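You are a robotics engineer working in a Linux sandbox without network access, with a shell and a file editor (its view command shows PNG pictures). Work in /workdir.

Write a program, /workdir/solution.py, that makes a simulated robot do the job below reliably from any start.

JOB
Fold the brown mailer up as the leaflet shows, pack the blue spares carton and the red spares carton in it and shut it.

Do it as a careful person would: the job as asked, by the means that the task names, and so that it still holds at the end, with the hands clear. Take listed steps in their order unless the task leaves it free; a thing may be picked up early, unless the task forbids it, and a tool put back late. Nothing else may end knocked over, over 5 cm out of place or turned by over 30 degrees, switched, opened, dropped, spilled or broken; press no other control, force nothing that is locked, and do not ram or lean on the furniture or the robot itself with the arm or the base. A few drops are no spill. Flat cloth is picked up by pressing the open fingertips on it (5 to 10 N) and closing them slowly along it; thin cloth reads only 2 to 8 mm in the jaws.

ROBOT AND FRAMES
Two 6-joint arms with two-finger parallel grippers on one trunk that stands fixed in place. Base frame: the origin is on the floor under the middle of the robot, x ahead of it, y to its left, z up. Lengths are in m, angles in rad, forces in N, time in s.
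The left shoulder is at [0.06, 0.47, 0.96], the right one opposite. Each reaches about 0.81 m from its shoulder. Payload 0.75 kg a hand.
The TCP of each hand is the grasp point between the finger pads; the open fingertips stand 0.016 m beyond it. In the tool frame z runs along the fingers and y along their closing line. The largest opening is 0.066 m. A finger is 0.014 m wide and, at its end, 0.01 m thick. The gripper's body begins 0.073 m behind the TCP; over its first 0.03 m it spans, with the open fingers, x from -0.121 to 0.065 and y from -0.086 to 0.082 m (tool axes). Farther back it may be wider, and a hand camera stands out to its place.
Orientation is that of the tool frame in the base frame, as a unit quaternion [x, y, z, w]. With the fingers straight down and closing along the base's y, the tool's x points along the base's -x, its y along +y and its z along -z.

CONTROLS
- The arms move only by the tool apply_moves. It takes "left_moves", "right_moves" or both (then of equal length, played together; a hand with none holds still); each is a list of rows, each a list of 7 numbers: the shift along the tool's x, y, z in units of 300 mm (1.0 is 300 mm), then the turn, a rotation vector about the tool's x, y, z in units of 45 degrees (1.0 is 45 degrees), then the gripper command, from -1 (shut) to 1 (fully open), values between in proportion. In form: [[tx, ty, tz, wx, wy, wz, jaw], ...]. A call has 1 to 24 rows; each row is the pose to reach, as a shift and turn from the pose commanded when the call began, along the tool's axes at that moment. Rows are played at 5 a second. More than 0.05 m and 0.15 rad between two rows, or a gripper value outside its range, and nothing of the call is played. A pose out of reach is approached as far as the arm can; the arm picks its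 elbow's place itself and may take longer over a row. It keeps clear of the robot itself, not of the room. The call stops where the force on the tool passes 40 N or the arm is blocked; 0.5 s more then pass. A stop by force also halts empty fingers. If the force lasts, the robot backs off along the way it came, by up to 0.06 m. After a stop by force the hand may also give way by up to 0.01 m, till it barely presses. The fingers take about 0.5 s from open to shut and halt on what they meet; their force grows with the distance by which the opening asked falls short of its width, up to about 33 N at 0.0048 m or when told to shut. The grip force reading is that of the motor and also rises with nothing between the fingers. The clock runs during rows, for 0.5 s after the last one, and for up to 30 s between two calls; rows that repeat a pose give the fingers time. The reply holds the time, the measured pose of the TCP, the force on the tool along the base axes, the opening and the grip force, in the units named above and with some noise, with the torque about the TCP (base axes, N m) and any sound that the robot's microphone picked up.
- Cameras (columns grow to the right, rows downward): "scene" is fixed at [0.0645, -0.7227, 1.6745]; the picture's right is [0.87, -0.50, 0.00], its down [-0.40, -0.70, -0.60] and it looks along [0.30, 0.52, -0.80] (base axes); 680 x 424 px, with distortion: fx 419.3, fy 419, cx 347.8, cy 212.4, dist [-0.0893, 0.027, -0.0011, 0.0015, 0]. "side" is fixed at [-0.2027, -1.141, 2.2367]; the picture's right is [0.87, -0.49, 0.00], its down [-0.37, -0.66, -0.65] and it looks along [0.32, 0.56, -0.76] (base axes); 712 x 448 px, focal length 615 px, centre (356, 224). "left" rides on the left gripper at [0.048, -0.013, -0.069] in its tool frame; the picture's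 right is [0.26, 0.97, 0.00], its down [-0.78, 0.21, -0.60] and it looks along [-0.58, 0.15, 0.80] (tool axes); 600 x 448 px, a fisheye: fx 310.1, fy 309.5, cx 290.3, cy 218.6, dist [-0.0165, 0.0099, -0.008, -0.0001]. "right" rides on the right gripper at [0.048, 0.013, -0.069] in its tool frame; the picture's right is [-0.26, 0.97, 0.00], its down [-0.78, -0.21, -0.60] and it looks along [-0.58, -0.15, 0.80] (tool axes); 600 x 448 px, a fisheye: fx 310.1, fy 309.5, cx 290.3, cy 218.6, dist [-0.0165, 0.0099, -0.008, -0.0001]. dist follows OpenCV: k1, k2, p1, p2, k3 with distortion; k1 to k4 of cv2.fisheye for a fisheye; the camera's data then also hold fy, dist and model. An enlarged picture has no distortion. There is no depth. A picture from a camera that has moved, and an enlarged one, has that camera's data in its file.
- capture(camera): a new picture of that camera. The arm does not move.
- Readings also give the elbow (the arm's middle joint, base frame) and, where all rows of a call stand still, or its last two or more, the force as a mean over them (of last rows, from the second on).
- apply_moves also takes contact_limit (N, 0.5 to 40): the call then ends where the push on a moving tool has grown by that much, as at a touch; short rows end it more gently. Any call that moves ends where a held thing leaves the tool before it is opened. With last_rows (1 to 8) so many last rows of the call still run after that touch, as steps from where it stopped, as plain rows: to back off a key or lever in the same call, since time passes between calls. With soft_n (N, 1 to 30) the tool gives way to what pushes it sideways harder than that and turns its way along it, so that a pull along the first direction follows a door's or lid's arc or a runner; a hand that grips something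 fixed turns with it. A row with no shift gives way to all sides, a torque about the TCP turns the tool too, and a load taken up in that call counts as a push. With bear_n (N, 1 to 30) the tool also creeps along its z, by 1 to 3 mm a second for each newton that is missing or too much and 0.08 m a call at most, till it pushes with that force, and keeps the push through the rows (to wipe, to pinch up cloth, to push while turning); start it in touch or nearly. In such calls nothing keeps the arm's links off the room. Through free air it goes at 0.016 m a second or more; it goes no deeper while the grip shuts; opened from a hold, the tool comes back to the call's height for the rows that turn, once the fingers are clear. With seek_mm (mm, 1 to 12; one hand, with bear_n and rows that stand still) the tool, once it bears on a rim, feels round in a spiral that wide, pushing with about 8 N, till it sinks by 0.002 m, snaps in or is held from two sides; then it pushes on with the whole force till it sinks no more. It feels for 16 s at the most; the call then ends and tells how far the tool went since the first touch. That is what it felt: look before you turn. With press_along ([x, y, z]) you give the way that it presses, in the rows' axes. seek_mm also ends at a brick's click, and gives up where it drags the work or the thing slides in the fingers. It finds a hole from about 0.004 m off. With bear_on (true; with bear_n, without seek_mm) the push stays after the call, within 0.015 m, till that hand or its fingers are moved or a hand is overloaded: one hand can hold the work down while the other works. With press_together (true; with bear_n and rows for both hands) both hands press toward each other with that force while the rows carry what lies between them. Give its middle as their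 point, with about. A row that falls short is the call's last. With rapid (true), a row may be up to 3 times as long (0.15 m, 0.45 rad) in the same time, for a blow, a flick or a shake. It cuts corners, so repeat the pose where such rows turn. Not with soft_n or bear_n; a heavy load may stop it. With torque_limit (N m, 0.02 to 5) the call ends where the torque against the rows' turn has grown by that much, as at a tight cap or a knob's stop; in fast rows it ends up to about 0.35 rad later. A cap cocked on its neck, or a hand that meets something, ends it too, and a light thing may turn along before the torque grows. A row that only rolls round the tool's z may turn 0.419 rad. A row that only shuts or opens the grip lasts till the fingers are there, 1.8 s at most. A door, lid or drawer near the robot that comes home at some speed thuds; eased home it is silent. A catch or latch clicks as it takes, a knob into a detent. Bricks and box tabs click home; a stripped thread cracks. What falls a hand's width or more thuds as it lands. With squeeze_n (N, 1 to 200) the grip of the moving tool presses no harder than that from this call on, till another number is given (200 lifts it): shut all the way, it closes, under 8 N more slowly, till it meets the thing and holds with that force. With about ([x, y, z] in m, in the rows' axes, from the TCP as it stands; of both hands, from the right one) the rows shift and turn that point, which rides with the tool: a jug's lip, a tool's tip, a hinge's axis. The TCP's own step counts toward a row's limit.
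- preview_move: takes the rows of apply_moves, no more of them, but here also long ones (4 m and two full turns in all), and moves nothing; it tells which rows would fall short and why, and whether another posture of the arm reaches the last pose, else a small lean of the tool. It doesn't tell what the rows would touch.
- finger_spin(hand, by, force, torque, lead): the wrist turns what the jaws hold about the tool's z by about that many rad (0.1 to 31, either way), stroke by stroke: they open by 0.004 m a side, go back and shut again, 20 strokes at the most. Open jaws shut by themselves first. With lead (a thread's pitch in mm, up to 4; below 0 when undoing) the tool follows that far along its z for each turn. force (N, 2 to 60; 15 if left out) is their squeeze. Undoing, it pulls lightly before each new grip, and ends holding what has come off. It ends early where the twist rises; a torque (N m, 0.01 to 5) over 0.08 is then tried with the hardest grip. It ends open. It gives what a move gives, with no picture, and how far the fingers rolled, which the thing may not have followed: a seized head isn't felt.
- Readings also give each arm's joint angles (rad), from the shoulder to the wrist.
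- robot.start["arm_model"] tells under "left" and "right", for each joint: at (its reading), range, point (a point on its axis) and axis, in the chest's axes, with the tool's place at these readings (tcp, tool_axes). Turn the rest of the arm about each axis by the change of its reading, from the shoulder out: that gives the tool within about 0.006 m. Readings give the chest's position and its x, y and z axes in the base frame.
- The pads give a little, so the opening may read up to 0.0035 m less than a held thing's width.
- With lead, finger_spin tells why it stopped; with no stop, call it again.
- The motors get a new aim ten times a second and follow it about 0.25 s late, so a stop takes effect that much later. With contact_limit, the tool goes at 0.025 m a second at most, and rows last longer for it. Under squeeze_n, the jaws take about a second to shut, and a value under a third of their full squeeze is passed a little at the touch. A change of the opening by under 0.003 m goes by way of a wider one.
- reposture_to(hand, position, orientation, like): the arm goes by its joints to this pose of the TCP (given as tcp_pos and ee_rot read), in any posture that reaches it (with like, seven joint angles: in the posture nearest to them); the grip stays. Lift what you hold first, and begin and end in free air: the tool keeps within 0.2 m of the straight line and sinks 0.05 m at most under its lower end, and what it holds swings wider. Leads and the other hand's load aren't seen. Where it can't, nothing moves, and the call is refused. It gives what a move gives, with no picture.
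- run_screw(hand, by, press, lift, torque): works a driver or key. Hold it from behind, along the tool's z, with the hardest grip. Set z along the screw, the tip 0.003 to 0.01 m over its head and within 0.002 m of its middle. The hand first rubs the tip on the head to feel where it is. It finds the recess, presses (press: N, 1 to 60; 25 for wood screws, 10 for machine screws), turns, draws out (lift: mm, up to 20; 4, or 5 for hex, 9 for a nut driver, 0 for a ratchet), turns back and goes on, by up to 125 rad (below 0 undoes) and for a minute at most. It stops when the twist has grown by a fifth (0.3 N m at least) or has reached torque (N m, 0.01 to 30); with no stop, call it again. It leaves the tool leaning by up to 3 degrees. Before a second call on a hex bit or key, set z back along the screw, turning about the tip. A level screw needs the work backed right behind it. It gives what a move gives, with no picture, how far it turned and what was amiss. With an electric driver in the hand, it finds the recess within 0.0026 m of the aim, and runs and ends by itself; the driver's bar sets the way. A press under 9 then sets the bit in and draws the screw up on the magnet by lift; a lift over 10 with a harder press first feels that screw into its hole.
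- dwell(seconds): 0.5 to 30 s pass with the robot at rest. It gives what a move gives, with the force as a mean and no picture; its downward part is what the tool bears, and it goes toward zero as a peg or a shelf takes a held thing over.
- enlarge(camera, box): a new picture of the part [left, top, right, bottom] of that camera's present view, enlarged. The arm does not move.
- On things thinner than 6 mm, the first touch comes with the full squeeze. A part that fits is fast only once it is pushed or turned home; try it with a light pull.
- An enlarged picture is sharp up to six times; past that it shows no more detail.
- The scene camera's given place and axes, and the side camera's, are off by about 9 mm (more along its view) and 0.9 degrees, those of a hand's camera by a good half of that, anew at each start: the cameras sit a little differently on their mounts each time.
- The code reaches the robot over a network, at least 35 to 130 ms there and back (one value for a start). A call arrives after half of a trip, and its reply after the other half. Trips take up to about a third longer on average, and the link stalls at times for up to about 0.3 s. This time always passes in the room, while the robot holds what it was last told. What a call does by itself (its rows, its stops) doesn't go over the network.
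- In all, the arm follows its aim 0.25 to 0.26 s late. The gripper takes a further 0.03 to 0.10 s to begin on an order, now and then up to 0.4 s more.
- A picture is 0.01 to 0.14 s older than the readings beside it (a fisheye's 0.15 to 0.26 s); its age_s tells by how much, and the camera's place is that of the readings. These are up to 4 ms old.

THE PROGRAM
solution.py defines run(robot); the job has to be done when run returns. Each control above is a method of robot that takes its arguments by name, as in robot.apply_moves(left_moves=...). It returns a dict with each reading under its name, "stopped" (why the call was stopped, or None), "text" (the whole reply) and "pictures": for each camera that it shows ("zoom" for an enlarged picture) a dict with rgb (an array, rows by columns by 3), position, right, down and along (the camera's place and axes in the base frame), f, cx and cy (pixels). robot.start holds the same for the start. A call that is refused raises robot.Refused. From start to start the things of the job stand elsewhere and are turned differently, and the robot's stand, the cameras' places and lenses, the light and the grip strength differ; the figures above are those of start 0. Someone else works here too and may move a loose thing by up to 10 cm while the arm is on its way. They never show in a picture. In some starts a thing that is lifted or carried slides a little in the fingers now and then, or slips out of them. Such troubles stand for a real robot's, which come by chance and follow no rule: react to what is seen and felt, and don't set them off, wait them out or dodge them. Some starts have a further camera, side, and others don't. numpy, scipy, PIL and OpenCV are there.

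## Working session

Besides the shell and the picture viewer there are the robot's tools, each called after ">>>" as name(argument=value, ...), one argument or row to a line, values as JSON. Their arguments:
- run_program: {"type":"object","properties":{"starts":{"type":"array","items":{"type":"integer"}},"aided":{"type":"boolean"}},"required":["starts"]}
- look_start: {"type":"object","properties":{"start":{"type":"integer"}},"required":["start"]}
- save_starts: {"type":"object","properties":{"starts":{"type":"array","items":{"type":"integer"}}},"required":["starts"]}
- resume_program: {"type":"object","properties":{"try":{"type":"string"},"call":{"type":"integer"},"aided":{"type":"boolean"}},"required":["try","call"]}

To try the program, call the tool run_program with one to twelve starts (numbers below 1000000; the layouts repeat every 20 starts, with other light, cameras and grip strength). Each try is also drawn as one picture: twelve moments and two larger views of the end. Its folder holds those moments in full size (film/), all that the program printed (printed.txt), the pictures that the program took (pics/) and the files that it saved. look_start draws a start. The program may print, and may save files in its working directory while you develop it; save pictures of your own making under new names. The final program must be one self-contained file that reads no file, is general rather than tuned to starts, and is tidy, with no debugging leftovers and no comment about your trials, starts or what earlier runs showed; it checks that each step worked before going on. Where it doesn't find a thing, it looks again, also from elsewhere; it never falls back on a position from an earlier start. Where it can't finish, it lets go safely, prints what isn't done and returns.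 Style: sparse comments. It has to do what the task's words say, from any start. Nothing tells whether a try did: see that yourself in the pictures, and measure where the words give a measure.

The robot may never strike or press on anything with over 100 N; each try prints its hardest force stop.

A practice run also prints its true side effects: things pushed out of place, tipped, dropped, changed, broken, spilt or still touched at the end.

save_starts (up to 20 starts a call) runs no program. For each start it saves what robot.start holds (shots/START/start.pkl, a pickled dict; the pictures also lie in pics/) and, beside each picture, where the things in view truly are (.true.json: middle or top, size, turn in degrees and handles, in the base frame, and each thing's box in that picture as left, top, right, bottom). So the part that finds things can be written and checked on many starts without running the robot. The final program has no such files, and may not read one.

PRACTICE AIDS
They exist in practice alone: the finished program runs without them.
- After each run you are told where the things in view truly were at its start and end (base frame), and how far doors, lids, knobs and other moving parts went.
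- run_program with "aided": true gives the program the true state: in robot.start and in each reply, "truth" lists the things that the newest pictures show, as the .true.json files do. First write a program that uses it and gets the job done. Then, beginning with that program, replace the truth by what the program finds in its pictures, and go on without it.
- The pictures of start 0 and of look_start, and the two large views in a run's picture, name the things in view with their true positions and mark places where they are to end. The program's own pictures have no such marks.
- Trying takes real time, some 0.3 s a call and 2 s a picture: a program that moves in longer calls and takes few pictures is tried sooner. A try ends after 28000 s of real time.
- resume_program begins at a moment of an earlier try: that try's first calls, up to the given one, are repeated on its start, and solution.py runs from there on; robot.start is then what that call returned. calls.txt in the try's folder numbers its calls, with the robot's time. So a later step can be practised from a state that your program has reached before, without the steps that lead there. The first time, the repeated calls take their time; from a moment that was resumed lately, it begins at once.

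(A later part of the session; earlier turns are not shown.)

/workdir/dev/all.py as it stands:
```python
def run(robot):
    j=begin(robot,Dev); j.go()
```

```bash
cd /workdir; for s in 101 104 111 114; do echo $s; grep -A2 '^ > drag' runs/064_start$s/log.txt | grep -v '^--' | sed -E 's/ b\[.*\] r\[[^]]*\]//; s/(B|F|Lid)=.*\|/|/; s/ (B|F)=.*//' | cut -c1-150 | paste - - - | tr -s ' '; done
```

```text
101
 > drag [355.0, 135.0, 349.1]	 w006 slid r [19.3, -233.3, 4.4] e [1.2, -0.9, 0.5] w 0.0 g 22.8 | box err -15 -43 9.8 tilt 0	## o007 36 OK 0.98 at [368, 149, 15] moved [13, 14, -5] err 1 2 0 
 > drag [355.0, 135.0, 349.1]	 w010 slid r [1.5, -195.7, 3.4] e [0.8, -1.9, 0.4] w 0.1 g 24.7 | box err -5 -9 3.1 tilt 0	## o011 45 OK 0.99 at [361, 138, 18] moved [6, 3, -2] err 2 2 -0 
 > drag [385.0, 125.0, 349.1]	 w020 slid r [21.6, -201.2, 3.2] e [-2.1, 4.1, 0.2] w 0.0 g 23.3 | box err 19 -9 1.9 tilt 0	## o021 77 OK 0.97 at [380, 130, 20] moved [-5, 5, 0] err 2 1 0
 > drag [370.0, 60.0, 0.0]	 w035 slid r [-109.0, -228.9, 3.5] e [1.1, -0.7, 0.5] w 0.0 g 24.1 lBE=-8 lFE=-13 rBE=-8 rFE=-13 | box err 9 -55 -16.0 tilt 0	## o036 144 OK 0.87 at [390, 71, 7] moved [20, 11, 7] err 1 2 0
 > drag [370.0, 60.0, 0.0]	 w039 slid r [-41.8, -191.1, 3.5] e [0.8, 0.2, 0.5] w 0.2 g 26.0 lBE=-8 lFE=-13 rBE=-8 rFE=-13 | box err -8 -6 -2.8 tilt 0	## o040 153 OK 0.84 at [380, 63, 3] moved [10, 3, 3] err 2 2 1
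 > drag [370.0, 60.0, 0.0]	 w062 slid r [-30.5, -186.6, 3.5] e [1.2, -0.7, 0.5] w 0.0 g 25.5 lBE=95 lFE=97 rBE=93 rFE=100 | box err -8 -2 -1.0 tilt 0	## o063 232 OK 0.84 at [379, 61, 3] moved [9, 1, 3] err 2 1 0
104
 > drag [355.0, 135.0, 349.1]	 w010 slid r [103.0, -129.1, 3.8] e [-2.2, -0.3, 0.8] w 0.2 g 16.2 | box err 33 30 13.9 tilt 0	## o011 49 OK 0.97 at [345, 126, 14] moved [-10, -9, -6] err 3 -3 0 
 > drag [355.0, 135.0, 349.1]	 w014 slid r [28.5, -175.3, 3.7] e [-3.0, 1.4, 0.7] w 0.0 g 16.8 | box err 11 5 4.0 tilt 0	## o015 58 OK 0.98 at [353, 134, 19] moved [-2, -1, -1] err 3 -3 -1 
 > drag [385.0, 125.0, 349.1]	 w024 slid r [27.5, -200.3, 3.9] e [-1.9, 4.8, 0.9] w 0.0 g 14.9 | box err 27 -11 1.2 tilt 0	## o025 90 OK 0.96 at [379, 129, 20] moved [-6, 4, 0] err 3 -3 0
 > drag [370.0, 60.0, 0.0]	 w039 slid r [-103.3, -230.0, 3.7] e [2.2, -0.7, 0.7] w 0.0 g 16.6 lBE=-8 lFE=-14 rBE=-8 rFE=-14 | box err 10 -59 -15.3 tilt 0	## o040 155 OK 0.85 at [389, 71, 7] moved [19, 11, 7] err 3 -3 -0
 > drag [370.0, 60.0, 0.0]	 w043 slid r [-42.9, -191.5, 3.8] e [0.4, -0.3, 0.8] w 0.2 g 14.9 lBE=-8 lFE=-14 rBE=-8 rFE=-14 | box err -4 -9 -3.1 tilt 0	## o044 164 OK 0.82 at [382, 65, 4] moved [12, 5, 4] err 2 -4 0
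 > drag [370.0, 60.0, 0.0]	 w047 slid r [-23.8, -188.3, 3.9] e [1.3, -1.0, 0.9] w 0.0 g 15.5 lBE=-8 lFE=-14 rBE=-8 rFE=-14 | box err -3 -5 -2.0 tilt 0	## o048 173 OK 0.86 at [377, 62, 2] moved [7, 2, 2] err 3 -3 -0
 > drag [370.0, 60.0, 0.0]	 w070 slid r [-25.7, -185.2, 3.8] e [2.2, -0.5, 0.8] w 0.2 g 15.8 lBE=94 lFE=98 rBE=93 rFE=99 | box err -8 -4 -1.4 tilt 0	## o071 252 OK 0.84 at [377, 61, 2] moved [7, 1, 2] err 2 -3 -0
111
 > drag [355.0, 135.0, 349.1]	 w010 slid r [63.6, -88.9, 3.0] e [-2.4, -0.2, 0.0] w 0.0 g 26.0 | box err 10 76 24.5 tilt 0	## o011 49 OK 0.97 at [396, 140, 366] moved [41, 5, -14] err -2 3 0 
 > drag [355.0, 135.0, 349.1]	 w014 slid r [1.9, -179.1, 3.1] e [-1.6, -0.2, 0.1] w 0.0 g 26.1 | box err -10 7 4.0 tilt 0	## o015 58 OK 0.97 at [388, 144, 370] moved [33, 9, -10] err -2 4 -0 
 > drag [355.0, 135.0, 349.1]	 w018 slid r [-5.0, -183.2, 3.2] e [-2.4, 1.1, 0.2] w 0.0 g 25.4 | box err -19 1 4.9 tilt 0	## o019 67 OK 0.99 at [370, 142, 375] moved [15, 7, -5] err -2 3 0 
 > drag [355.0, 135.0, 349.1]	 w022 slid r [-1.9, -185.9, 3.1] e [-1.9, -0.2, 0.1] w 0.2 g 25.7 | box err -7 0 2.2 tilt 0	## o023 76 OK 0.99 at [364, 138, 377] moved [9, 3, -3] err -1 3 0 
 > drag [385.0, 125.0, 349.1]	 w032 slid r [21.3, -200.4, 2.9] e [-3.4, 3.2, -0.1] w 0.2 g 25.4 | box err 15 -6 2.1 tilt 0	## o033 108 OK 0.99 at [382, 131, 379] moved [-3, 6, -1] err -2 3 -0
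 > drag [370.0, 60.0, 0.0]	 w047 slid r [-105.8, -230.8, 5.1] e [-0.8, -1.9, -0.2] w 0.0 g 26.0 lBE=-5 lFE=-13 rBE=-5 rFE=-13 | box err -4 -58 -17.8 tilt 0	## o048 173 OK 0.82 at [383, 67, 364] moved [13, 7, 4] err -2 4 1
 > drag [370.0, 60.0, 0.0]	 w051 slid r [-26.0, -190.0, 3.0] e [1.5, -0.3, 0.0] w 0.0 g 26.0 lBE=-5 lFE=-13 rBE=-5 rFE=-13 | box err -9 -0 -1.5 tilt 0	## o052 182 OK 0.86 at [376, 63, 362] moved [6, 3, 2] err -1 3 1
 > drag [370.0, 60.0, 0.0]	 w074 slid r [-25.1, -187.1, 3.1] e [1.0, -1.0, 0.1] w 0.0 g 25.8 lBE=92 lFE=97 rBE=93 rFE=100 | box err -16 1 -0.8 tilt 0	## o075 261 OK 0.84 at [372, 60, 361] moved [2, 0, 1] err -1 3 -0
114
 > drag [426.5, 87.0, 1609.0]	 w010 slid r [-13.1, 75.4, 3.9] e [0.5, -1.4, 0.9] w 0.0 g 25.7 | box err 45 13 -41.6 tilt 0	## o011 49 OK 0.85 at [437, 79, 104] moved [10, -8, 12] err 1 5 1 
 > drag [400.4, 96.1, 865.1]	 w014 slid r [-77.7, 55.7, 7.3] e [-1.2, -0.0, 0.9] w 0.1 g 25.6 | box err -20 9 -38.0 tilt 0	## o015 58 OK 0.90 at [415, 84, 65] moved [15, -13, 16] err 2 4 1 
 > drag [389.3, 112.0, 349.1]	 w018 slid r [-111.6, -95.8, 8.0] e [-0.6, 0.1, 0.5] w 0.0 g 24.9 | box err -16 22 -39.4 tilt 0	## o019 67 OK 0.98 at [398, 102, 26] moved [9, -10, 6] err 1 4 0 
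 > drag [355.0, 135.0, 349.1]	 w022 slid r [-44.1, -132.7, 3.7] e [-1.2, 2.2, 0.7] w 0.0 g 24.3 | box err -29 29 -3.6 tilt 0	## o023 76 OK 0.99 at [368, 128, 21] moved [13, -7, 1] err 1 3 0 
 > drag [355.0, 135.0, 349.1]	 w026 slid r [-11.9, -173.6, 3.6] e [0.6, -1.1, 0.6] w 0.0 g 26.1 | box err -8 8 0.1 tilt 0	## o027 85 OK 0.99 at [359, 133, 20] moved [4, -2, 0] err 1 3 1 
 > drag [385.0, 125.0, 349.1]	 w034 slid r [20.6, -198.8, 3.0] e [-0.8, 1.7, 0.0] w 0.0 g 25.7 | box err 22 -1 0.9 tilt 0	## o035 109 OK 0.98 at [381, 128, 20] moved [-4, 3, 0] err 1 3 1
 > drag [370.0, 60.0, 0.0]	 w047 slid r [-107.0, -226.9, 3.6] e [1.7, -0.9, 0.6] w 0.0 g 23.3 lBE=-5 lFE=-13 rBE=-5 rFE=-13 | box err 3 -52 -16.7 tilt 0	## o048 166 OK 0.84 at [385, 70, 5] moved [15, 10, 5] err 2 3 1
 > drag [370.0, 60.0, 0.0]	 w051 slid r [-32.3, -191.2, 3.6] e [0.6, 0.4, 0.6] w 0.0 g 25.5 lBE=-5 lFE=-13 rBE=-5 rFE=-13 | box err -6 -3 -2.3 tilt 0	## o052 175 OK 0.83 at [378, 63, 3] moved [8, 3, 3] err 1 4 0
 > drag [370.0, 60.0, 0.0]	 w074 slid r [-27.2, -187.1, 3.7] e [0.9, -0.3, 0.7] w 0.1 g 25.5 lBE=97 lFE=97 rBE=93 rFE=99 | box err -8 1 -1.7 tilt 0	## o075 254 OK 0.83 at [377, 61, 1] moved [7, 1, 1] err 1 4 1
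```

```bash
cd /workdir; ls; wc -l src/*.py dev/h.py dev/f.py dev/all.py; ls runs | tail -15; nproc; free -g
```

```text
dev
pics
runs
shots
solution.py
src
src_ctx6
src_ctx7a
src_ctx9a
src_ctx9b
start0
v
   119 src/a_base.py
   269 src/b_arm.py
   129 src/c_model.py
   280 src/d_sight.py
   149 src/e_job.py
   421 src/f_fold.py
   184 src/g_pack.py
   352 src/h_run.py
    96 dev/h.py
    62 dev/f.py
     2 dev/all.py
  2063 total
063_start11
063_start14
063_start3
063_start6
063_start8
064_start101
064_start102
064_start103
064_start104
064_start106
064_start108
064_start111
064_start112
064_start114
064_start117
2
               total        used        free      shared  buff/cache   available
Mem:               3           0           2           0           1           3
Swap:              0           0           0
```

```bash
cd /workdir; cat src/a_base.py src/b_arm.py
```

```text
"""Fold the mailer as its leaflet shows, pack the two spares cartons and shut it.

Places on the mailer are (u, v, z) in mm: u from the middle of its base toward the lid,
v to the left, z up from the table. Angles of creases are in degrees, 0 when flat.
"""
import re
from collections import namedtuple
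from contextlib import suppress

import cv2
import numpy as np
from scipy.ndimage import map_coordinates
from scipy.optimize import least_squares
from scipy.spatial import cKDTree
from scipy.spatial.transform import Rotation

LEFT, RIGHT = 1, -1
SIDES = (LEFT, RIGHT)
NAME = {LEFT: 'left', RIGHT: 'right'}
OPEN, SHUT = 1.0, -1.0


class Failed(Exception):
    """A step that could not be done."""


class Stopped(Failed):
    """A move that could not be made, or was cut short; the step may be tried again."""


# ---------------------------------------------------------------- geometry

def unit(v):
    v = np.asarray(v, float)
    return v / np.linalg.norm(v, axis=-1, keepdims=True)


def turn(vector):
    return cv2.Rodrigues(np.asarray(vector, float))[0]


def turn_of(R):
    return Rotation.from_matrix(R).as_rotvec()


def pose(R=None, p=(0, 0, 0)):
    T = np.eye(4)
    if R is not None:
        T[:3, :3] = R
    T[:3, 3] = p
    return T


def inverse(T):
    return pose(T[:3, :3].T, -T[:3, :3].T @ T[:3, 3])


def carry(T, points):
    return np.asarray(points, float) @ T[:3, :3].T + T[:3, 3]


def nudge(six):
    return pose(turn(six[3:]), six[:3])


def between(A, B):
    """The shift and turn from pose A to pose B, in A's axes."""
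    D = inverse(A) @ B
    return np.r_[D[:3, 3], turn_of(D[:3, :3])]


def flat_pose(x, y, yaw, z):
    return pose(turn([0, 0, yaw]), [x, y, z])


def wrap(angle):
    return (angle + np.pi) % (2 * np.pi) - np.pi


def apart(start, goal):
    """The shift and turn from one (x, y, yaw) to another."""
    return np.r_[(goal - start)[:2], wrap(goal[2] - start[2])]


def near(a, b, mm, degrees):
    return np.linalg.norm(apart(a, b)[:2]) < mm / 1000 and abs(apart(a, b)[2]) < np.radians(degrees)


def raised(tip, mm):
    return pose(p=(0, 0, mm / 1000)) @ tip


def backed(tip, mm):
    """The pose drawn back along the fingers, which keeps their aim in the camera's view, and then raised."""
    return raised(tip @ pose(p=(0, 0, -min(mm, 60) / 1000)), max(mm - 60, 0))


def sind(degrees):
    return np.sin(np.radians(degrees))


def cosd(degrees):
    return np.cos(np.radians(degrees))


def stance(facing, ahead=0.0, left=0.0):
    """Tool axes for fingers that point down, but `ahead` degrees toward +x and `left` toward +y.

    The hand's camera looks toward the compass angle `facing`; the jaws close across that.
    """
    upright = turn([0, 0, np.radians(facing)]) @ np.diag([-1.0, 1.0, -1.0])
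    return turn(np.radians([left, -ahead, 0])) @ upright


def on_top(point, R):
    """The pose of shut fingertips whose lower edge rests on a point."""
    return pose(R, point + 0.007 * np.tanh(6 * R[2, 0]) * R[:, 0])


# ---------------------------------------------------------------- the arms

JOINTS = [0, 1, 3, 4, 5, 6]
TO_TIP = pose(p=(0, 0, 0.016))
ROW_UNITS = np.repeat([0.3, np.pi / 4], 3)
# A joint at rest lies off its command by a sag and by friction, both growing with the weight it bears.
SAG = np.radians([0, 0.149, 0.147, 0.77, 0.3, 0])
FRICTION = np.radians([0.27, 0.12, 0.10, 0.21, 0.12, 0.38])
LOAD_FRICTION = np.radians([0, 0.084, 0.095, 0, 0, 0])
STRAIGHTEST = 0.55
STIFFNESS = np.array([55, 220, 240, 55, 120, 40])
# In mm from the fingertips: boxes round the rail, wrist and cameras; a finger's half width and thickness by stretches.
BODY = np.array([[(-32, -86, -116), (32, 86, -89)], [(-36, -35, -231), (36, 35, -89)],
                 [(-121, -24, -151), (-30, 24, -104)], [(38, -22, -108), (65, 22, -82)]])
FINGER = [(7, 10, -16, 0), (11, 14, -36, -16), (17, 21, -58, -36), (25, 28, -89, -58)]
HULL = np.vstack([low + (high - low) * np.mgrid[0:1:5j, 0:1:7j, 0:1:4j].reshape(3, -1).T for low, high in BODY]) / 1000
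# The robot's own bench lies behind and below these.
BENCH_FRONT, BENCH_TOP = 0.19, 0.85

# Where the fingertips are to go, the jaw command (None keeps it), mm a row, and the force to exert there.
# With no step the arm goes by its joints.
Waypoint = namedtuple('Waypoint', 'tip jaw step push', defaults=(None, None, 30, (0, 0, 0)))


def hand_gap(tip, width, points):
    """How many mm a hand, its jaws that many mm open, keeps from these points."""
    fingers = [[(-x, -width / 2 - y, low), (x, width / 2 + y, high)] for x, y, low, high in FINGER]
    boxes, local = np.vstack([BODY, fingers])[:, :, None], carry(inverse(tip), points) * 1000
    return np.linalg.norm(np.maximum(np.maximum(boxes[:, 0] - local, local - boxes[:, 1]), 0), axis=2).min()


class Arm:
    """One arm: its kinematics, what has been learnt of its errors, and what it was last told."""

    def __init__(self, start, side):
        self.side, self.name = side, NAME[side]
        model = start['arm_model'][self.name]
        chest = np.array(start['chest position'])
        self.at = np.array(model['at'])[JOINTS]
        self.limits = np.array(model['range'])[JOINTS]
        self.points = np.array(model['point'])[JOINTS] + chest
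        self.axes = unit(np.array(model['axis'])[JOINTS])
        axes = Rotation.from_matrix(np.array(model['tool_axes']).T).as_matrix()
        self.tool = pose(axes, np.array(model['tcp']) + chest)
        self.shoulder = self.points[1]
        self.wrist = carry(inverse(self.tool @ TO_TIP), self.points[4])
        self.span = np.linalg.norm(self.chain(np.r_[self.at[:2], STRAIGHTEST, self.at[3:]])[1][4] - self.shoulder)
        self.offsets = np.zeros(6)
        self.mount = np.zeros(6)
        self.read(start)
        self.jaw = float(np.clip(self.width / 0.033 - 1, -1, 1))
        self.rebase()

    def chain(self, q):
        """The tool's pose, and a point on each joint's axis with that axis."""
        R, t, points, axes = np.eye(3), np.zeros(3), [], []
        for point, axis, angle in zip(self.points, self.axes, q - self.at):
            points.append(R @ point + t)
            axes.append(R @ axis)
            Q = turn(axis * angle)
            t, R = t + R @ (point - Q @ point), R @ Q
        return pose(R, t) @ self.tool, np.array(points), np.array(axes)

    def forward(self, q):
        return self.chain(q)[0]

    def load(self, q):
        """The torque that the arm's own weight puts on each joint."""
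        T, points, axes = self.chain(q)
        masses = [(2, (points[1] + points[2]) / 2, 0.8), (3, (points[2] + points[4]) / 2, 0.85),
                  (6, carry(T, [-0.01, 0, -0.11]), 0.9)]
        return sum(-9.8 * mass * np.cross(axes, middle - points)[:, 2] * (np.arange(6) < count)
                   for count, middle, mass in masses)

    def solve(self, tip, q):
        """Joint readings near q that put the fingertips at this pose, and how far they miss.

        The tool leans a little off rather than the elbow straightening or the forearm rolling far.
        """
        q = np.array(q, float)
        for _ in range(60):
            T, points, axes = self.chain(q + self.offsets)
            T = T @ TO_TIP
            error = np.r_[tip[:3, 3] - T[:3, 3], 0.04 * turn_of(tip[:3, :3] @ T[:3, :3].T)]
            ease = np.diag([0, 0, 0.05 * (q[2] < STRAIGHTEST), 0.003, 0, 0])
            J = np.vstack([np.hstack([np.cross(axes, T[:3, 3] - points), 0.04 * axes]).T, ease])
            step = np.linalg.solve(J.T @ J + 2e-6 * np.eye(6), J.T @ np.r_[error, ease @ ([0, 0, STRAIGHTEST, 0, 0, 0] - q)])
            step *= min(1.0, 0.3 / (np.abs(step).max() + 1e-12))
            q = np.clip(q + step, self.limits[:, 0] + 0.03, self.limits[:, 1] - 0.03)
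            if np.abs(step).max() < 1e-4:
                break
        return q, np.linalg.norm(error * np.repeat([1, 0.3], 3))

    def posture(self, tip):
        """Joint readings for this pose with the elbow up and the forearm least rolled, or None."""
        heading = np.arctan2(*(tip[:2, 3] - self.shoulder[:2])[::-1])
        found = [self.solve(tip, [heading, 0.6, 1.2, 0, 1.1, roll]) for roll in (-2.1, 0, 2.1)] + [self.solve(tip, self.q)]
        found = [q for q, miss in found if miss < 0.002 and abs(q[3]) < 2.3 and q[4] > 0]
        return min(found, key=lambda q: abs(q[3]) + 0.1 * abs(q[5]), default=None)

    def has_room(self, tip):
        """Whether a pose is within the arm's length and clear of the robot's bench."""
        body = carry(tip, HULL)
        return (np.linalg.norm(carry(tip, self.wrist) - self.shoulder) < self.span
                and not np.any((body[:, 0] < BENCH_FRONT) & (body[:, 2] < BENCH_TOP)))

    def reaches(self, *tips):
        """Whether the hand can go through these poses in one posture."""
        q = self.posture(tips[0]) if all(map(self.has_room, tips)) else None
        for tip in tips:
            if q is None:
                return False
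            q, miss = self.solve(tip, q)
            if miss > 0.0012 or q[2] < STRAIGHTEST + 0.02:
                return False
        return True

    def read(self, reply):
        key = self.name + '_'
        self.joints = np.array(reply[key + 'joint angles'])[JOINTS]
        self.reading = pose(Rotation.from_quat(reply[key + 'ee_rot']).as_matrix(), reply[key + 'tcp_pos'])
        self.width = reply[key + 'width']
        self.force = np.array(reply[key + 'ft_force'])

    def corrected(self, reading, joints):
        return self.forward(joints + self.offsets) @ inverse(self.forward(joints)) @ reading

    @property
    def tip(self):
        return self.corrected(self.reading, self.joints) @ TO_TIP

    def forget_plan(self):
        self.aim, self.q, self.lead, self.push = self.tip, self.joints, np.zeros(6), np.zeros(3)

    def rebase(self):
        self.forget_plan()
        self.sent, self.astray = self.reading, True

    def command(self, q):
        """The pose to ask for, so that the soft joints come to rest at q while exerting self.push."""
        T, points, axes = self.chain(q)
        load = self.load(q)
        effort = np.cross(axes, (T @ TO_TIP)[:3, 3] - points) @ self.push
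        friction = FRICTION + LOAD_FRICTION * np.abs(load)
        self.lead = np.clip(self.lead + 4 * (q - self.q) / friction, -1, 1)
        self.q = q
        return self.forward(q - SAG * load + friction * self.lead + effort / STIFFNESS)

    def above(self, tip, height):
        """The pose raised to a height, and drawn in toward the shoulder as far as that needs."""
        away = unit((tip[:3, 3] - self.shoulder) * [1, 1, 0])
        poses = (pose(p=[0, 0, max(height - tip[2, 3], 0)] - away * back) @ tip for back in (0, 0.02, 0.04, 0.06))
        return next((T for T in poses if self.posture(T) is not None), tip)

    def swing(self, tip, things):
        """Rows by the joints; they go over the top where the hand would brush one of these points."""
        start, goal = self.q, self.posture(tip)
        if goal is None:
            raise Stopped('a pose is out of reach of the %s arm' % self.name)
        path = [self.forward(q + self.offsets) @ TO_TIP for q in np.linspace(start, goal, 16)]
        if things is not None:
            gaps, top = [hand_gap(T, 66, things) for T in path], things[:, 2].max() + 0.03
            if min(gaps) < min(15, gaps[0] - 2, gaps[-1] - 2):
                return self.plan([Waypoint(self.above(self.aim, top)), Waypoint(self.above(tip, top), step=None), Waypoint(tip)])
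        longest = max(max(np.linalg.norm(between(A, B).reshape(2, 3), axis=1) / [0.036, 0.12])
                      for A, B in zip(path, path[1:]))
        self.aim, self.push = tip, np.zeros(3)
        return [(self.command(q), self.jaw) for q in np.linspace(start, goal, int(15 * longest) + 2)[1:]]

    def plan(self, way, things=None):
        rows = []
        for goal, jaw, step, push in way:
            self.jaw = self.jaw if jaw is None else jaw
            if step is None:
                rows += self.swing(goal, things)
                continue
            start, six = self.aim, between(self.aim, self.aim if goal is None else goal)
            pushed, more = self.push, np.array(push) - self.push
            count = int(np.ceil(max(np.linalg.norm(six[:3]) * 1000 / step, np.linalg.norm(six[3:]) / 0.11,
                                    np.linalg.norm(more * [1, 1, 0.4]) / 2, 1) - 1e-6))
            for k in range(1, count + 1):
                self.aim, self.push = start @ nudge(six * k / count), pushed + more * k / count
                q, miss = self.solve(self.aim, self.q)
                if miss > 0.002:
                    raise Stopped('a pose is out of reach of the %s arm' % self.name)
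                rows.append((self.command(q), self.jaw))
        return rows

    def rows(self, way, things):
        """Cuts a list of waypoints into rows of (command, jaw)."""
        rows, short = self.plan(way, things), []
        for (A, _), (B, jaw) in zip([(self.sent, None)] + rows, rows):
            six = between(A, B)
            count = int(max(np.linalg.norm(six.reshape(2, 3), axis=1) / [0.048, 0.143])) + 1
            short += [(A @ nudge(six * k / count), jaw) for k in range(1, count + 1)]
        return short


class Hands:
    """Moves the two arms by the true places of their fingertips."""

    def __init__(self, robot):
        self.robot = robot
        self.arm = {side: Arm(robot.start, side) for side in SIDES}
        self.clicks = 0

    def take(self, reply):
        self.reply = reply
        self.clicks += len(re.findall(r'heard:.*click', reply['text']))
        for arm in self.arm.values():
            arm.read(reply)

    def play(self, rows, carrying):
        """Plays rows for one or both arms; False if the call was cut short.

        Card that slides between the fingers also ends a call; unless something is carried, the rows go on.
        """
        length, first = max(len(r) for r in rows.values()), 0
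        while first < length:
            parts = {side: [path[min(k, len(path) - 1)] for k in range(first, min(length, first + 24))]
                     for side, path in rows.items()}
            moves = {NAME[side] + '_moves': [[*(between(self.arm[side].sent, T) / ROW_UNITS).tolist(), float(jaw)]
                                             for T, jaw in part] for side, part in parts.items()}
            self.take(self.robot.apply_moves(**moves))
            slid = re.search(r'row (\d+).*held thing left', self.reply['text'])
            if slid and not carrying:
                done = int(slid.group(1))
                for side, arm in self.arm.items():
                    self.send(side, parts[side][done - 1][0] if side in rows else arm.sent, arm.joints)
                first += max(done - 1, 1)
            elif self.reply['stopped'] or any('out of reach' in key for key in self.reply):
                for side, arm in self.arm.items():
                    if side in rows:
                        arm.rebase()
                    else:
                        self.send(side, arm.sent, arm.joints)
                return False
            else:
                for side, part in parts.items():
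                    self.arm[side].sent = part[-1][0]
                first += 24
        return True

    def send(self, side, T, like):
        """Goes to a commanded pose by the joints, which also settles what the arm was last told."""
        self.take(self.robot.reposture_to(hand=NAME[side], position=T[:3, 3].tolist(),
                                          orientation=Rotation.from_matrix(T[:3, :3]).as_quat().tolist(),
                                          like=np.insert(like, 2, 0).tolist()))
        self.arm[side].sent = T

    def move(self, ways, carrying=False, things=None):
        played = self.play({side: self.arm[side].rows(way, things) for side, way in ways.items()}, carrying)
        if not played and not carrying:
            raise Stopped('a move was cut short')
        return played

    def jump(self, side, tip):
        arm = self.arm[side]
        q, miss = arm.solve(tip, arm.q)
        if miss > 0.002:
            raise Stopped('a pose is out of reach of the %s arm' % arm.name)
        arm.push = np.zeros(3)
        self.send(side, arm.command(q), q)
        arm.aim, arm.astray = tip, False
        if self.reply['stopped']:
            arm.rebase()
            raise Stopped('the %s arm was stopped on its way' % arm.name)
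```

```bash
cd /workdir; cat src/h_run.py
```

```text
# ---------------------------------------------------------------- the job

LID_PLACE, FRONT_PLACE, WORK_PLACE, PACK_PLACE, SHUT_PLACE = np.array(
    [(0.355, 0.135, 20), (0.385, 0.125, 20), (0.37, 0.06, 0), (0.35, 0.07, 45), (0.375, 0.06, 8)]) * [1, 1, np.pi / 180]
TURNING_SPOT, BLANK_MIDDLE = np.array([0.425, 0.125]), np.array([0.038, 0, 0])
LOCKED = {'outer': 89.5, 'top': 81.5, 'inner': 98, 'front ear': 89.5, 'back ear': 89.5}
ENDS = ('back', 'front')


def stages(place, goal):
    """The places on the way to a goal; a blank that faces the wrong way is first turned round in the open."""
    yaw, way = wrap(place[2]), []
    while abs(yaw) > 0.75 and abs(yaw - goal[2]) > 0.4:
        yaw -= np.clip(yaw - goal[2], -0.95, 0.95)
        way.append(np.r_[TURNING_SPOT - (turn([0, 0, yaw]) @ BLANK_MIDDLE)[:2], yaw])
    return way + [goal]


def places_between(start, goal, z):
    change = apart(start, goal)
    return [flat_pose(*(start + change * share), z) for share in np.linspace(0, 1, int(np.linalg.norm(change * [1, 1, 0.2]) / 0.012) + 3)]


def swept(route, angles, more=np.zeros((0, 3))):
    """Points of the table that the mailer, and further points that go with it, pass over."""
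    skin = np.vstack([PATTERN.skin(PATTERN.fold(np.eye(4), angles)), more])
    return np.vstack([carry(frame, skin[skin[:, 2] < 0.025])[:, :2] for a, b in zip(route, route[1:]) for frame in places_between(a, b, 0)])


def folding_room():
    fingers = np.mgrid[-0.036:0.01:0.008, -0.28:0.281:0.008, 0:1].reshape(3, -1).T
    upright = dict(front=80, back=80)
    return np.vstack([swept([LID_PLACE, FRONT_PLACE], {}), swept([FRONT_PLACE, WORK_PLACE], upright),
                      swept([WORK_PLACE] * 2, upright, fingers)])


class Job(Packer):
    """The steps in their order, each checked and tried again where it did not take."""

    def __init__(self, robot):
        super().__init__(robot)
        self.hold = None

    def until(self, done, attempt, trouble, tries=4):
        for _ in range(tries):
            if done():
                return
            try:
                attempt()
            except Stopped as why:
                self.trace(LEFT, 'STOPPED %s' % why, True)
                self.stand_clear()
                self.look(*SIDES, doubtful=True)
        if not done():
            raise Failed(trouble)

    def stand_clear(self):
        """Lets go of whatever is held or pressed, and takes the hands up and home."""
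        self.hold, self.way_out = None, {side: [] for side in SIDES}
        for side in SIDES:
            self.arm[side].forget_plan()
        for side in sorted(SIDES, key=lambda side: -self.arm[side].tip[2, 3]):
            arm = self.arm[side]
            ease = [Waypoint(jaw=min((arm.width + 0.012) / 0.033 - 1, OPEN))] * 4
            for way in (ease, [Waypoint(arm.above(arm.aim, self.table + 0.14), step=15)]):
                with suppress(Stopped):
                    self.move({side: way})
                arm.forget_plan()
            self.go_home(side)

    def look(self, *sides, unsure={}, doubtful=False):
        """Observes with these hands; if that fails, with all loose creases in doubt and from other places."""
        if not doubtful and self.observe(*sides, unsure=unsure):
            return
        doubt = {name: (angle - 30, angle + 30) for name, angle in self.angles.items() if name not in self.locked}
        for shift in ((0, 0, 0), (0, 0.03, 0.06), (0.06, 0.04, 0.03), (0, 0.08, 0.1)):
            self.move({side: [Waypoint(pose(p=np.multiply(shift, [1, side, 1])) @ self.home(side).tip, OPEN, None), Waypoint()] for side in sides})
            if self.observe(*sides, unsure={**doubt, **unsure}):
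                return
        raise Failed('the mailer could not be made out')

    def back_off(self, side, unsure={}):
        self.go_home(side)
        self.look(side, unsure=unsure)

    def let_go(self):
        if self.hold:
            side, self.hold = self.hold[0], None
            self.go_home(side)
            self.look(*SIDES)

    def secure(self, place, side, grip):
        """Has one hand hold the mailer by this grip, near the place where the next stroke needs it."""
        def holds():
            return (self.hold and self.hold[:2] == (side, grip.__name__)
                    and near(self.place, self.hold[2], 10, 6) and near(self.place, place, 22, 8))

        def take_hold():
            handing_over = self.hold and self.hold[0] == -side and grip == self.hold_side and near(self.place, place, 22, 8)
            if not handing_over:
                self.let_go()
                self.bring(place)
            self.hold = (side, grip.__name__, self.place)
            self.move({side: grip(side)})
            if handing_over:
                self.go_home(-side)
            self.look(-side)

        self.until(holds, take_hold, 'the mailer could not be held')

    # ------------------------------------------------------------ moving things about

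    def bring(self, goal):
        """Slides the mailer to a place; each further try is content with a little less."""
        misses = []

        def move_on():
            route = [self.place, *stages(self.place, goal)]
            self.make_room(route)
            if near(self.place, route[0], 10, 5):
                self.shift(goal) if self.locked else self.drag(route[1])
                self.look(*SIDES)
                misses.extend(route[1:] if len(route) == 2 else [])

        self.until(lambda: near(self.place, goal, 8 + 2 * len(misses), 3 + len(misses) / 2), move_on, 'the mailer could not be moved', 9)

    def make_room(self, route):
        """Slides the cartons out of the mailer's way, and over to the right hand where only the left can reach them."""
        room = cKDTree(np.vstack([swept(route, self.angles)] + ([] if self.locked else [folding_room()])))
        clear = lambda spots: room.query(spots)[0] > 0.052
        handy = lambda spots: self.from_right(spots) < 0.705
        for colour in CARTONS:
            if colour not in self.packed and not self.note_carton(colour, self.sights) and colour not in self.cartons:
                self.find_carton(colour)
        for _ in range(6):
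            wishes = []
            for colour, place in self.cartons.items():
                in_way = room.query(carton_points(colour, place, 0)[:, :2])[0].min() < 0.009
                afar = self.from_right(place[:2]) > 0.72
                wishes += [(colour, wanted) for wanted, due in ((lambda spots: clear(spots) & handy(spots), in_way or afar),
                                                                (handy, afar), (clear, in_way)) if due]
            if not any(self.slide(*wish) for wish in wishes):
                return
            self.look(*SIDES)

    def drag(self, goal):
        """Slides the blank with two hands: on its side walls, or for a turn on whatever lies left and right."""
        frames = places_between(self.place, goal, self.table)
        spots = mirrored([(0, 184)] + ([] if self.angles else [(0, 122), (-85, 68), (80, 68), (180, 60), (235, 40)]))
        tracks = np.stack([carry(frame, np.pad(spots, ((0, 0), (0, 1)), constant_values=3.5) / 1000) for frame in frames], 1)
        some, skin = np.linspace(0, len(frames) - 1, 3).astype(int), PATTERN.skin(PATTERN.fold(np.eye(4), self.angles))
        things = [carry(frames[k], np.vstack([skin[skin[:, 2] > 0.01], Z])) for k in some]
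        paths, stances = {}, {}
        for side in (RIGHT, LEFT):
            for path in sorted(tracks, key=lambda track: -side * track[:, 1].mean())[:len(tracks) // 2]:
                paths[side], stances[side] = path, self.pad_stance(side, path[some], things)
                if stances[side] is not None:
                    break
            else:
                raise Failed('the mailer lies out of reach')
            things = [np.vstack([points, carry(on_top(path[k], stances[side]), HULL * 1.15)]) for points, k in zip(things, some)]
        self.move({side: self.way_in(side, *(Waypoint(backed(on_top(paths[side][0], stances[side]), mm), SHUT) for mm in (120, 60)))
                   for side in SIDES})
        self.press_along(paths, stances, 2.2, 6)
        self.place = self.place + apart(self.place, goal)
        self.go_home(*SIDES)

    def shift(self, goal):
        """Slides the box by its pinched front wall."""
        walls = [carry(flat_pose(*place, 0), [-0.05, 0, 0])[:2] for place in (self.place, goal)]
        side = RIGHT if np.linalg.norm(walls - self.arm[RIGHT].shoulder[:2], axis=1).max() < 0.6 else LEFT
        if side == LEFT:
            self.move({RIGHT: [Waypoint(pose(p=(0, -0.14, 0)) @ self.home(RIGHT).tip)]})
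        self.move({side: self.hold_front(side, -90, 2)})
        if self.arm[side].width > 0.0005:
            moves = [frame @ inverse(self.base) for frame in places_between(self.place, goal, self.table)]
            tips = [T @ self.arm[side].aim for T in moves]
            self.move({side: [Waypoint(B, push=0.7 * unit((B - A)[:3, 3] + 1e-9) - 2 * Z) for A, B in zip(tips, tips[1:])]})
            self.way_out[side] = [point._replace(tip=moves[-1] @ point.tip) for point in self.way_out[side]]
            self.place = self.place + apart(self.place, goal)
        self.go_home(side)
        self.go_home(-side)

    # ------------------------------------------------------------ the leaflet's steps

    def get_ready(self):
        self.find_blank()
        self.calibrate()
        self.go_home(*SIDES)
        self.look(*SIDES)
        self.make_room([self.place, *stages(self.place, LID_PLACE)])

    def start_back(self):
        def attempt():
            self.secure(LID_PLACE, RIGHT, self.hold_middle)
            self.lift_lid()
            self.angles = dict(back=0, lid=2, tuck=0) | self.angles
            self.back_off(LEFT, {'back': (-2, 45)})

        self.until(lambda: self.angle('back') > 19, attempt, 'the back wall would not lift')

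    def raise_front(self):
        def attempt():
            self.secure(FRONT_PLACE, LEFT, self.hold_rear)
            if self.angle('front') < 18:
                self.lift_front()
            else:
                self.fold_front(146, 8)
                self.angles |= {('front ear', side): -14 for side in SIDES}
            self.angles.setdefault('front', 0)
            self.back_off(RIGHT, {'front': (-2, 100)})

        self.until(lambda: self.angle('front') > 68, attempt, 'the front wall would not stand', 8)

    def raise_back(self):
        def attempt():
            self.secure(FRONT_PLACE, RIGHT, self.hold_side)
            self.fold_back(155, 6)
            self.angles |= {('back ear', side): -12 for side in SIDES} | dict(lid=4)
            self.back_off(LEFT, {'back': (10, 100)})

        self.until(lambda: self.angle('back') > 68, attempt, 'the back wall would not stand')

    def turn_in_ears(self, sides=SIDES):
        def attempt():
            self.secure(WORK_PLACE, -side, self.hold_side)
            self.fold_ear(wall, side, 158, 3)
            self.back_off(side, {wall: (55, 95), (wall + ' ear', side): (-20, 115)})

        for side in sides:
            for wall in ENDS:
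                self.until(lambda: self.angle((wall + ' ear', side)) > 78, attempt, 'an ear would not stay in')

    def square_ends(self):
        def attempt():
            self.secure(WORK_PLACE, LEFT, self.hold_side)
            self.right_wall(wall, RIGHT)
            self.back_off(RIGHT, {wall: (55, 95)})

        for wall in ENDS:
            self.until(lambda: self.angle(wall) > 82.5, attempt, 'the %s wall would not stand upright' % wall)

    def lock_side(self, side):
        outer, top, inner = (('outer', side), ('top', side), ('inner', side))

        def lift():
            self.secure(WORK_PLACE, -side, self.hold_base)
            self.lift_side(side)
            self.angles = {outer: 0, top: 3, inner: 1} | self.angles
            self.back_off(side, {outer: (-2, 45)})

        self.until(lambda: self.angle(outer) > 10, lift, 'the %s wall would not lift' % NAME[side], 5)
        self.secure(WORK_PLACE, -side, self.hold_base)
        self.roll_side(side)
        self.hold = None
        self.go_home(-side)
        if not self.pinch_side(side):
            raise Failed('the %s wall did not lock' % NAME[side])
        self.angles |= {(name, side): angle for name, angle in LOCKED.items()}
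        self.locked |= {(name, side) for name in LOCKED}
        self.go_home(side)
        self.look(*SIDES)

    def lock_right(self):
        self.lock_side(RIGHT)

    def lock_left(self):
        self.lock_side(LEFT)
        self.angles['front'] = 88
        self.locked.add('front')

    def fetch(self, colour):
        """Slides a carton to where the right hand can pick it, or at least reach it."""
        things, start = self.obstacles(colour), self.cartons[colour][:2]
        high, low = cKDTree(things[things[:, 2] > self.table + 0.07, :2]), cKDTree(things[:, :2])

        def handy(spots):
            return ((self.from_right(spots) < 0.565) & (high.query(spots)[0] > 0.125)
                    & (low.query(spots)[0] > 0.065) & (np.linalg.norm(spots - start, axis=1) > 0.02))

        return (self.slide(colour, handy)
                or self.slide(colour, lambda spots: self.from_right(spots) < min(self.from_right(start) - 0.04, 0.7)))

    def slot(self):
        """The place along the box for a carton: the end that the other has left free."""
        return next((np.copysign(32, -place[1]) for place in self.packed.values()), 32)

    def pack(self):
        def attempt():
            self.bring(PACK_PLACE)
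            for colour in list(self.cartons):
                heading = self.plan_pick(colour, self.slot())
                if heading is not None:
                    self.stow(colour, heading, self.slot())
                    break
            else:
                if not any(self.fetch(colour) for colour in list(self.cartons)):
                    raise Failed('a carton is out of reach')
            self.look(*SIDES)

        self.until(lambda: len(self.packed) == len(CARTONS), attempt, 'the cartons could not be packed', 14)

    def turn_in_wing(self):
        def attempt():
            self.secure(SHUT_PLACE, RIGHT, self.hold_front)
            self.fold_wing(LEFT)
            self.move({LEFT: [Waypoint()] * 15})
            self.move({LEFT: self.free_wing(LEFT)})
            self.angles[wing] = 100
            self.back_off(LEFT, {wing: (0, 125)})

        wing = ('wing', LEFT)
        self.until(lambda: self.angle(wing) > 92, attempt, 'the left wing would not stay in')

    def catch_wing(self):
        """Folds the right wing flat on the lid and keeps both pinched, to lead the lid by."""
        def attempt():
            if self.slope < 110:
                self.secure(SHUT_PLACE, LEFT, self.hold_front)
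            self.fold_wing(RIGHT)
            if not pinched():
                self.move({RIGHT: self.free_wing(RIGHT)})
                self.back_off(RIGHT, {wing: (0, 125)})

        wing, pinched = ('wing', RIGHT), lambda: 0.0035 < self.arm[RIGHT].width < 0.009 and self.where(RIGHT)[2] > 70
        self.until(pinched, attempt, 'the right wing could not be folded')
        self.angles[wing], self.hold = 172, None
        self.go_home(LEFT)

    def shut(self):
        def lead_in():
            self.catch_wing()
            self.tilt_lid(RIGHT, 130)
            self.look(LEFT)
            self.tuck_in(LEFT, 118)
            self.back_off(LEFT, {'tuck': (20, 115)})

        def press_home():
            heights.append(self.shut_lid(LEFT))
            self.angles |= {'lid': 90, 'tuck': 90, ('wing', RIGHT): 101}
            self.go_home(LEFT)
            self.look(*SIDES, unsure={'lid': (45, 95)})

        heights = [np.inf]
        self.until(lambda: self.angle('tuck') > 90, lead_in, 'the tuck would not go in')
        self.until(lambda: heights[-1] < 66 and self.angle('lid') > 76, press_home, 'the lid would not stay shut')

    def steps(self):
        return [self.get_ready, self.start_back, self.raise_front, self.raise_back, self.turn_in_ears, self.square_ends,
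                self.lock_right, self.lock_left, self.pack, self.turn_in_wing, self.shut]
```

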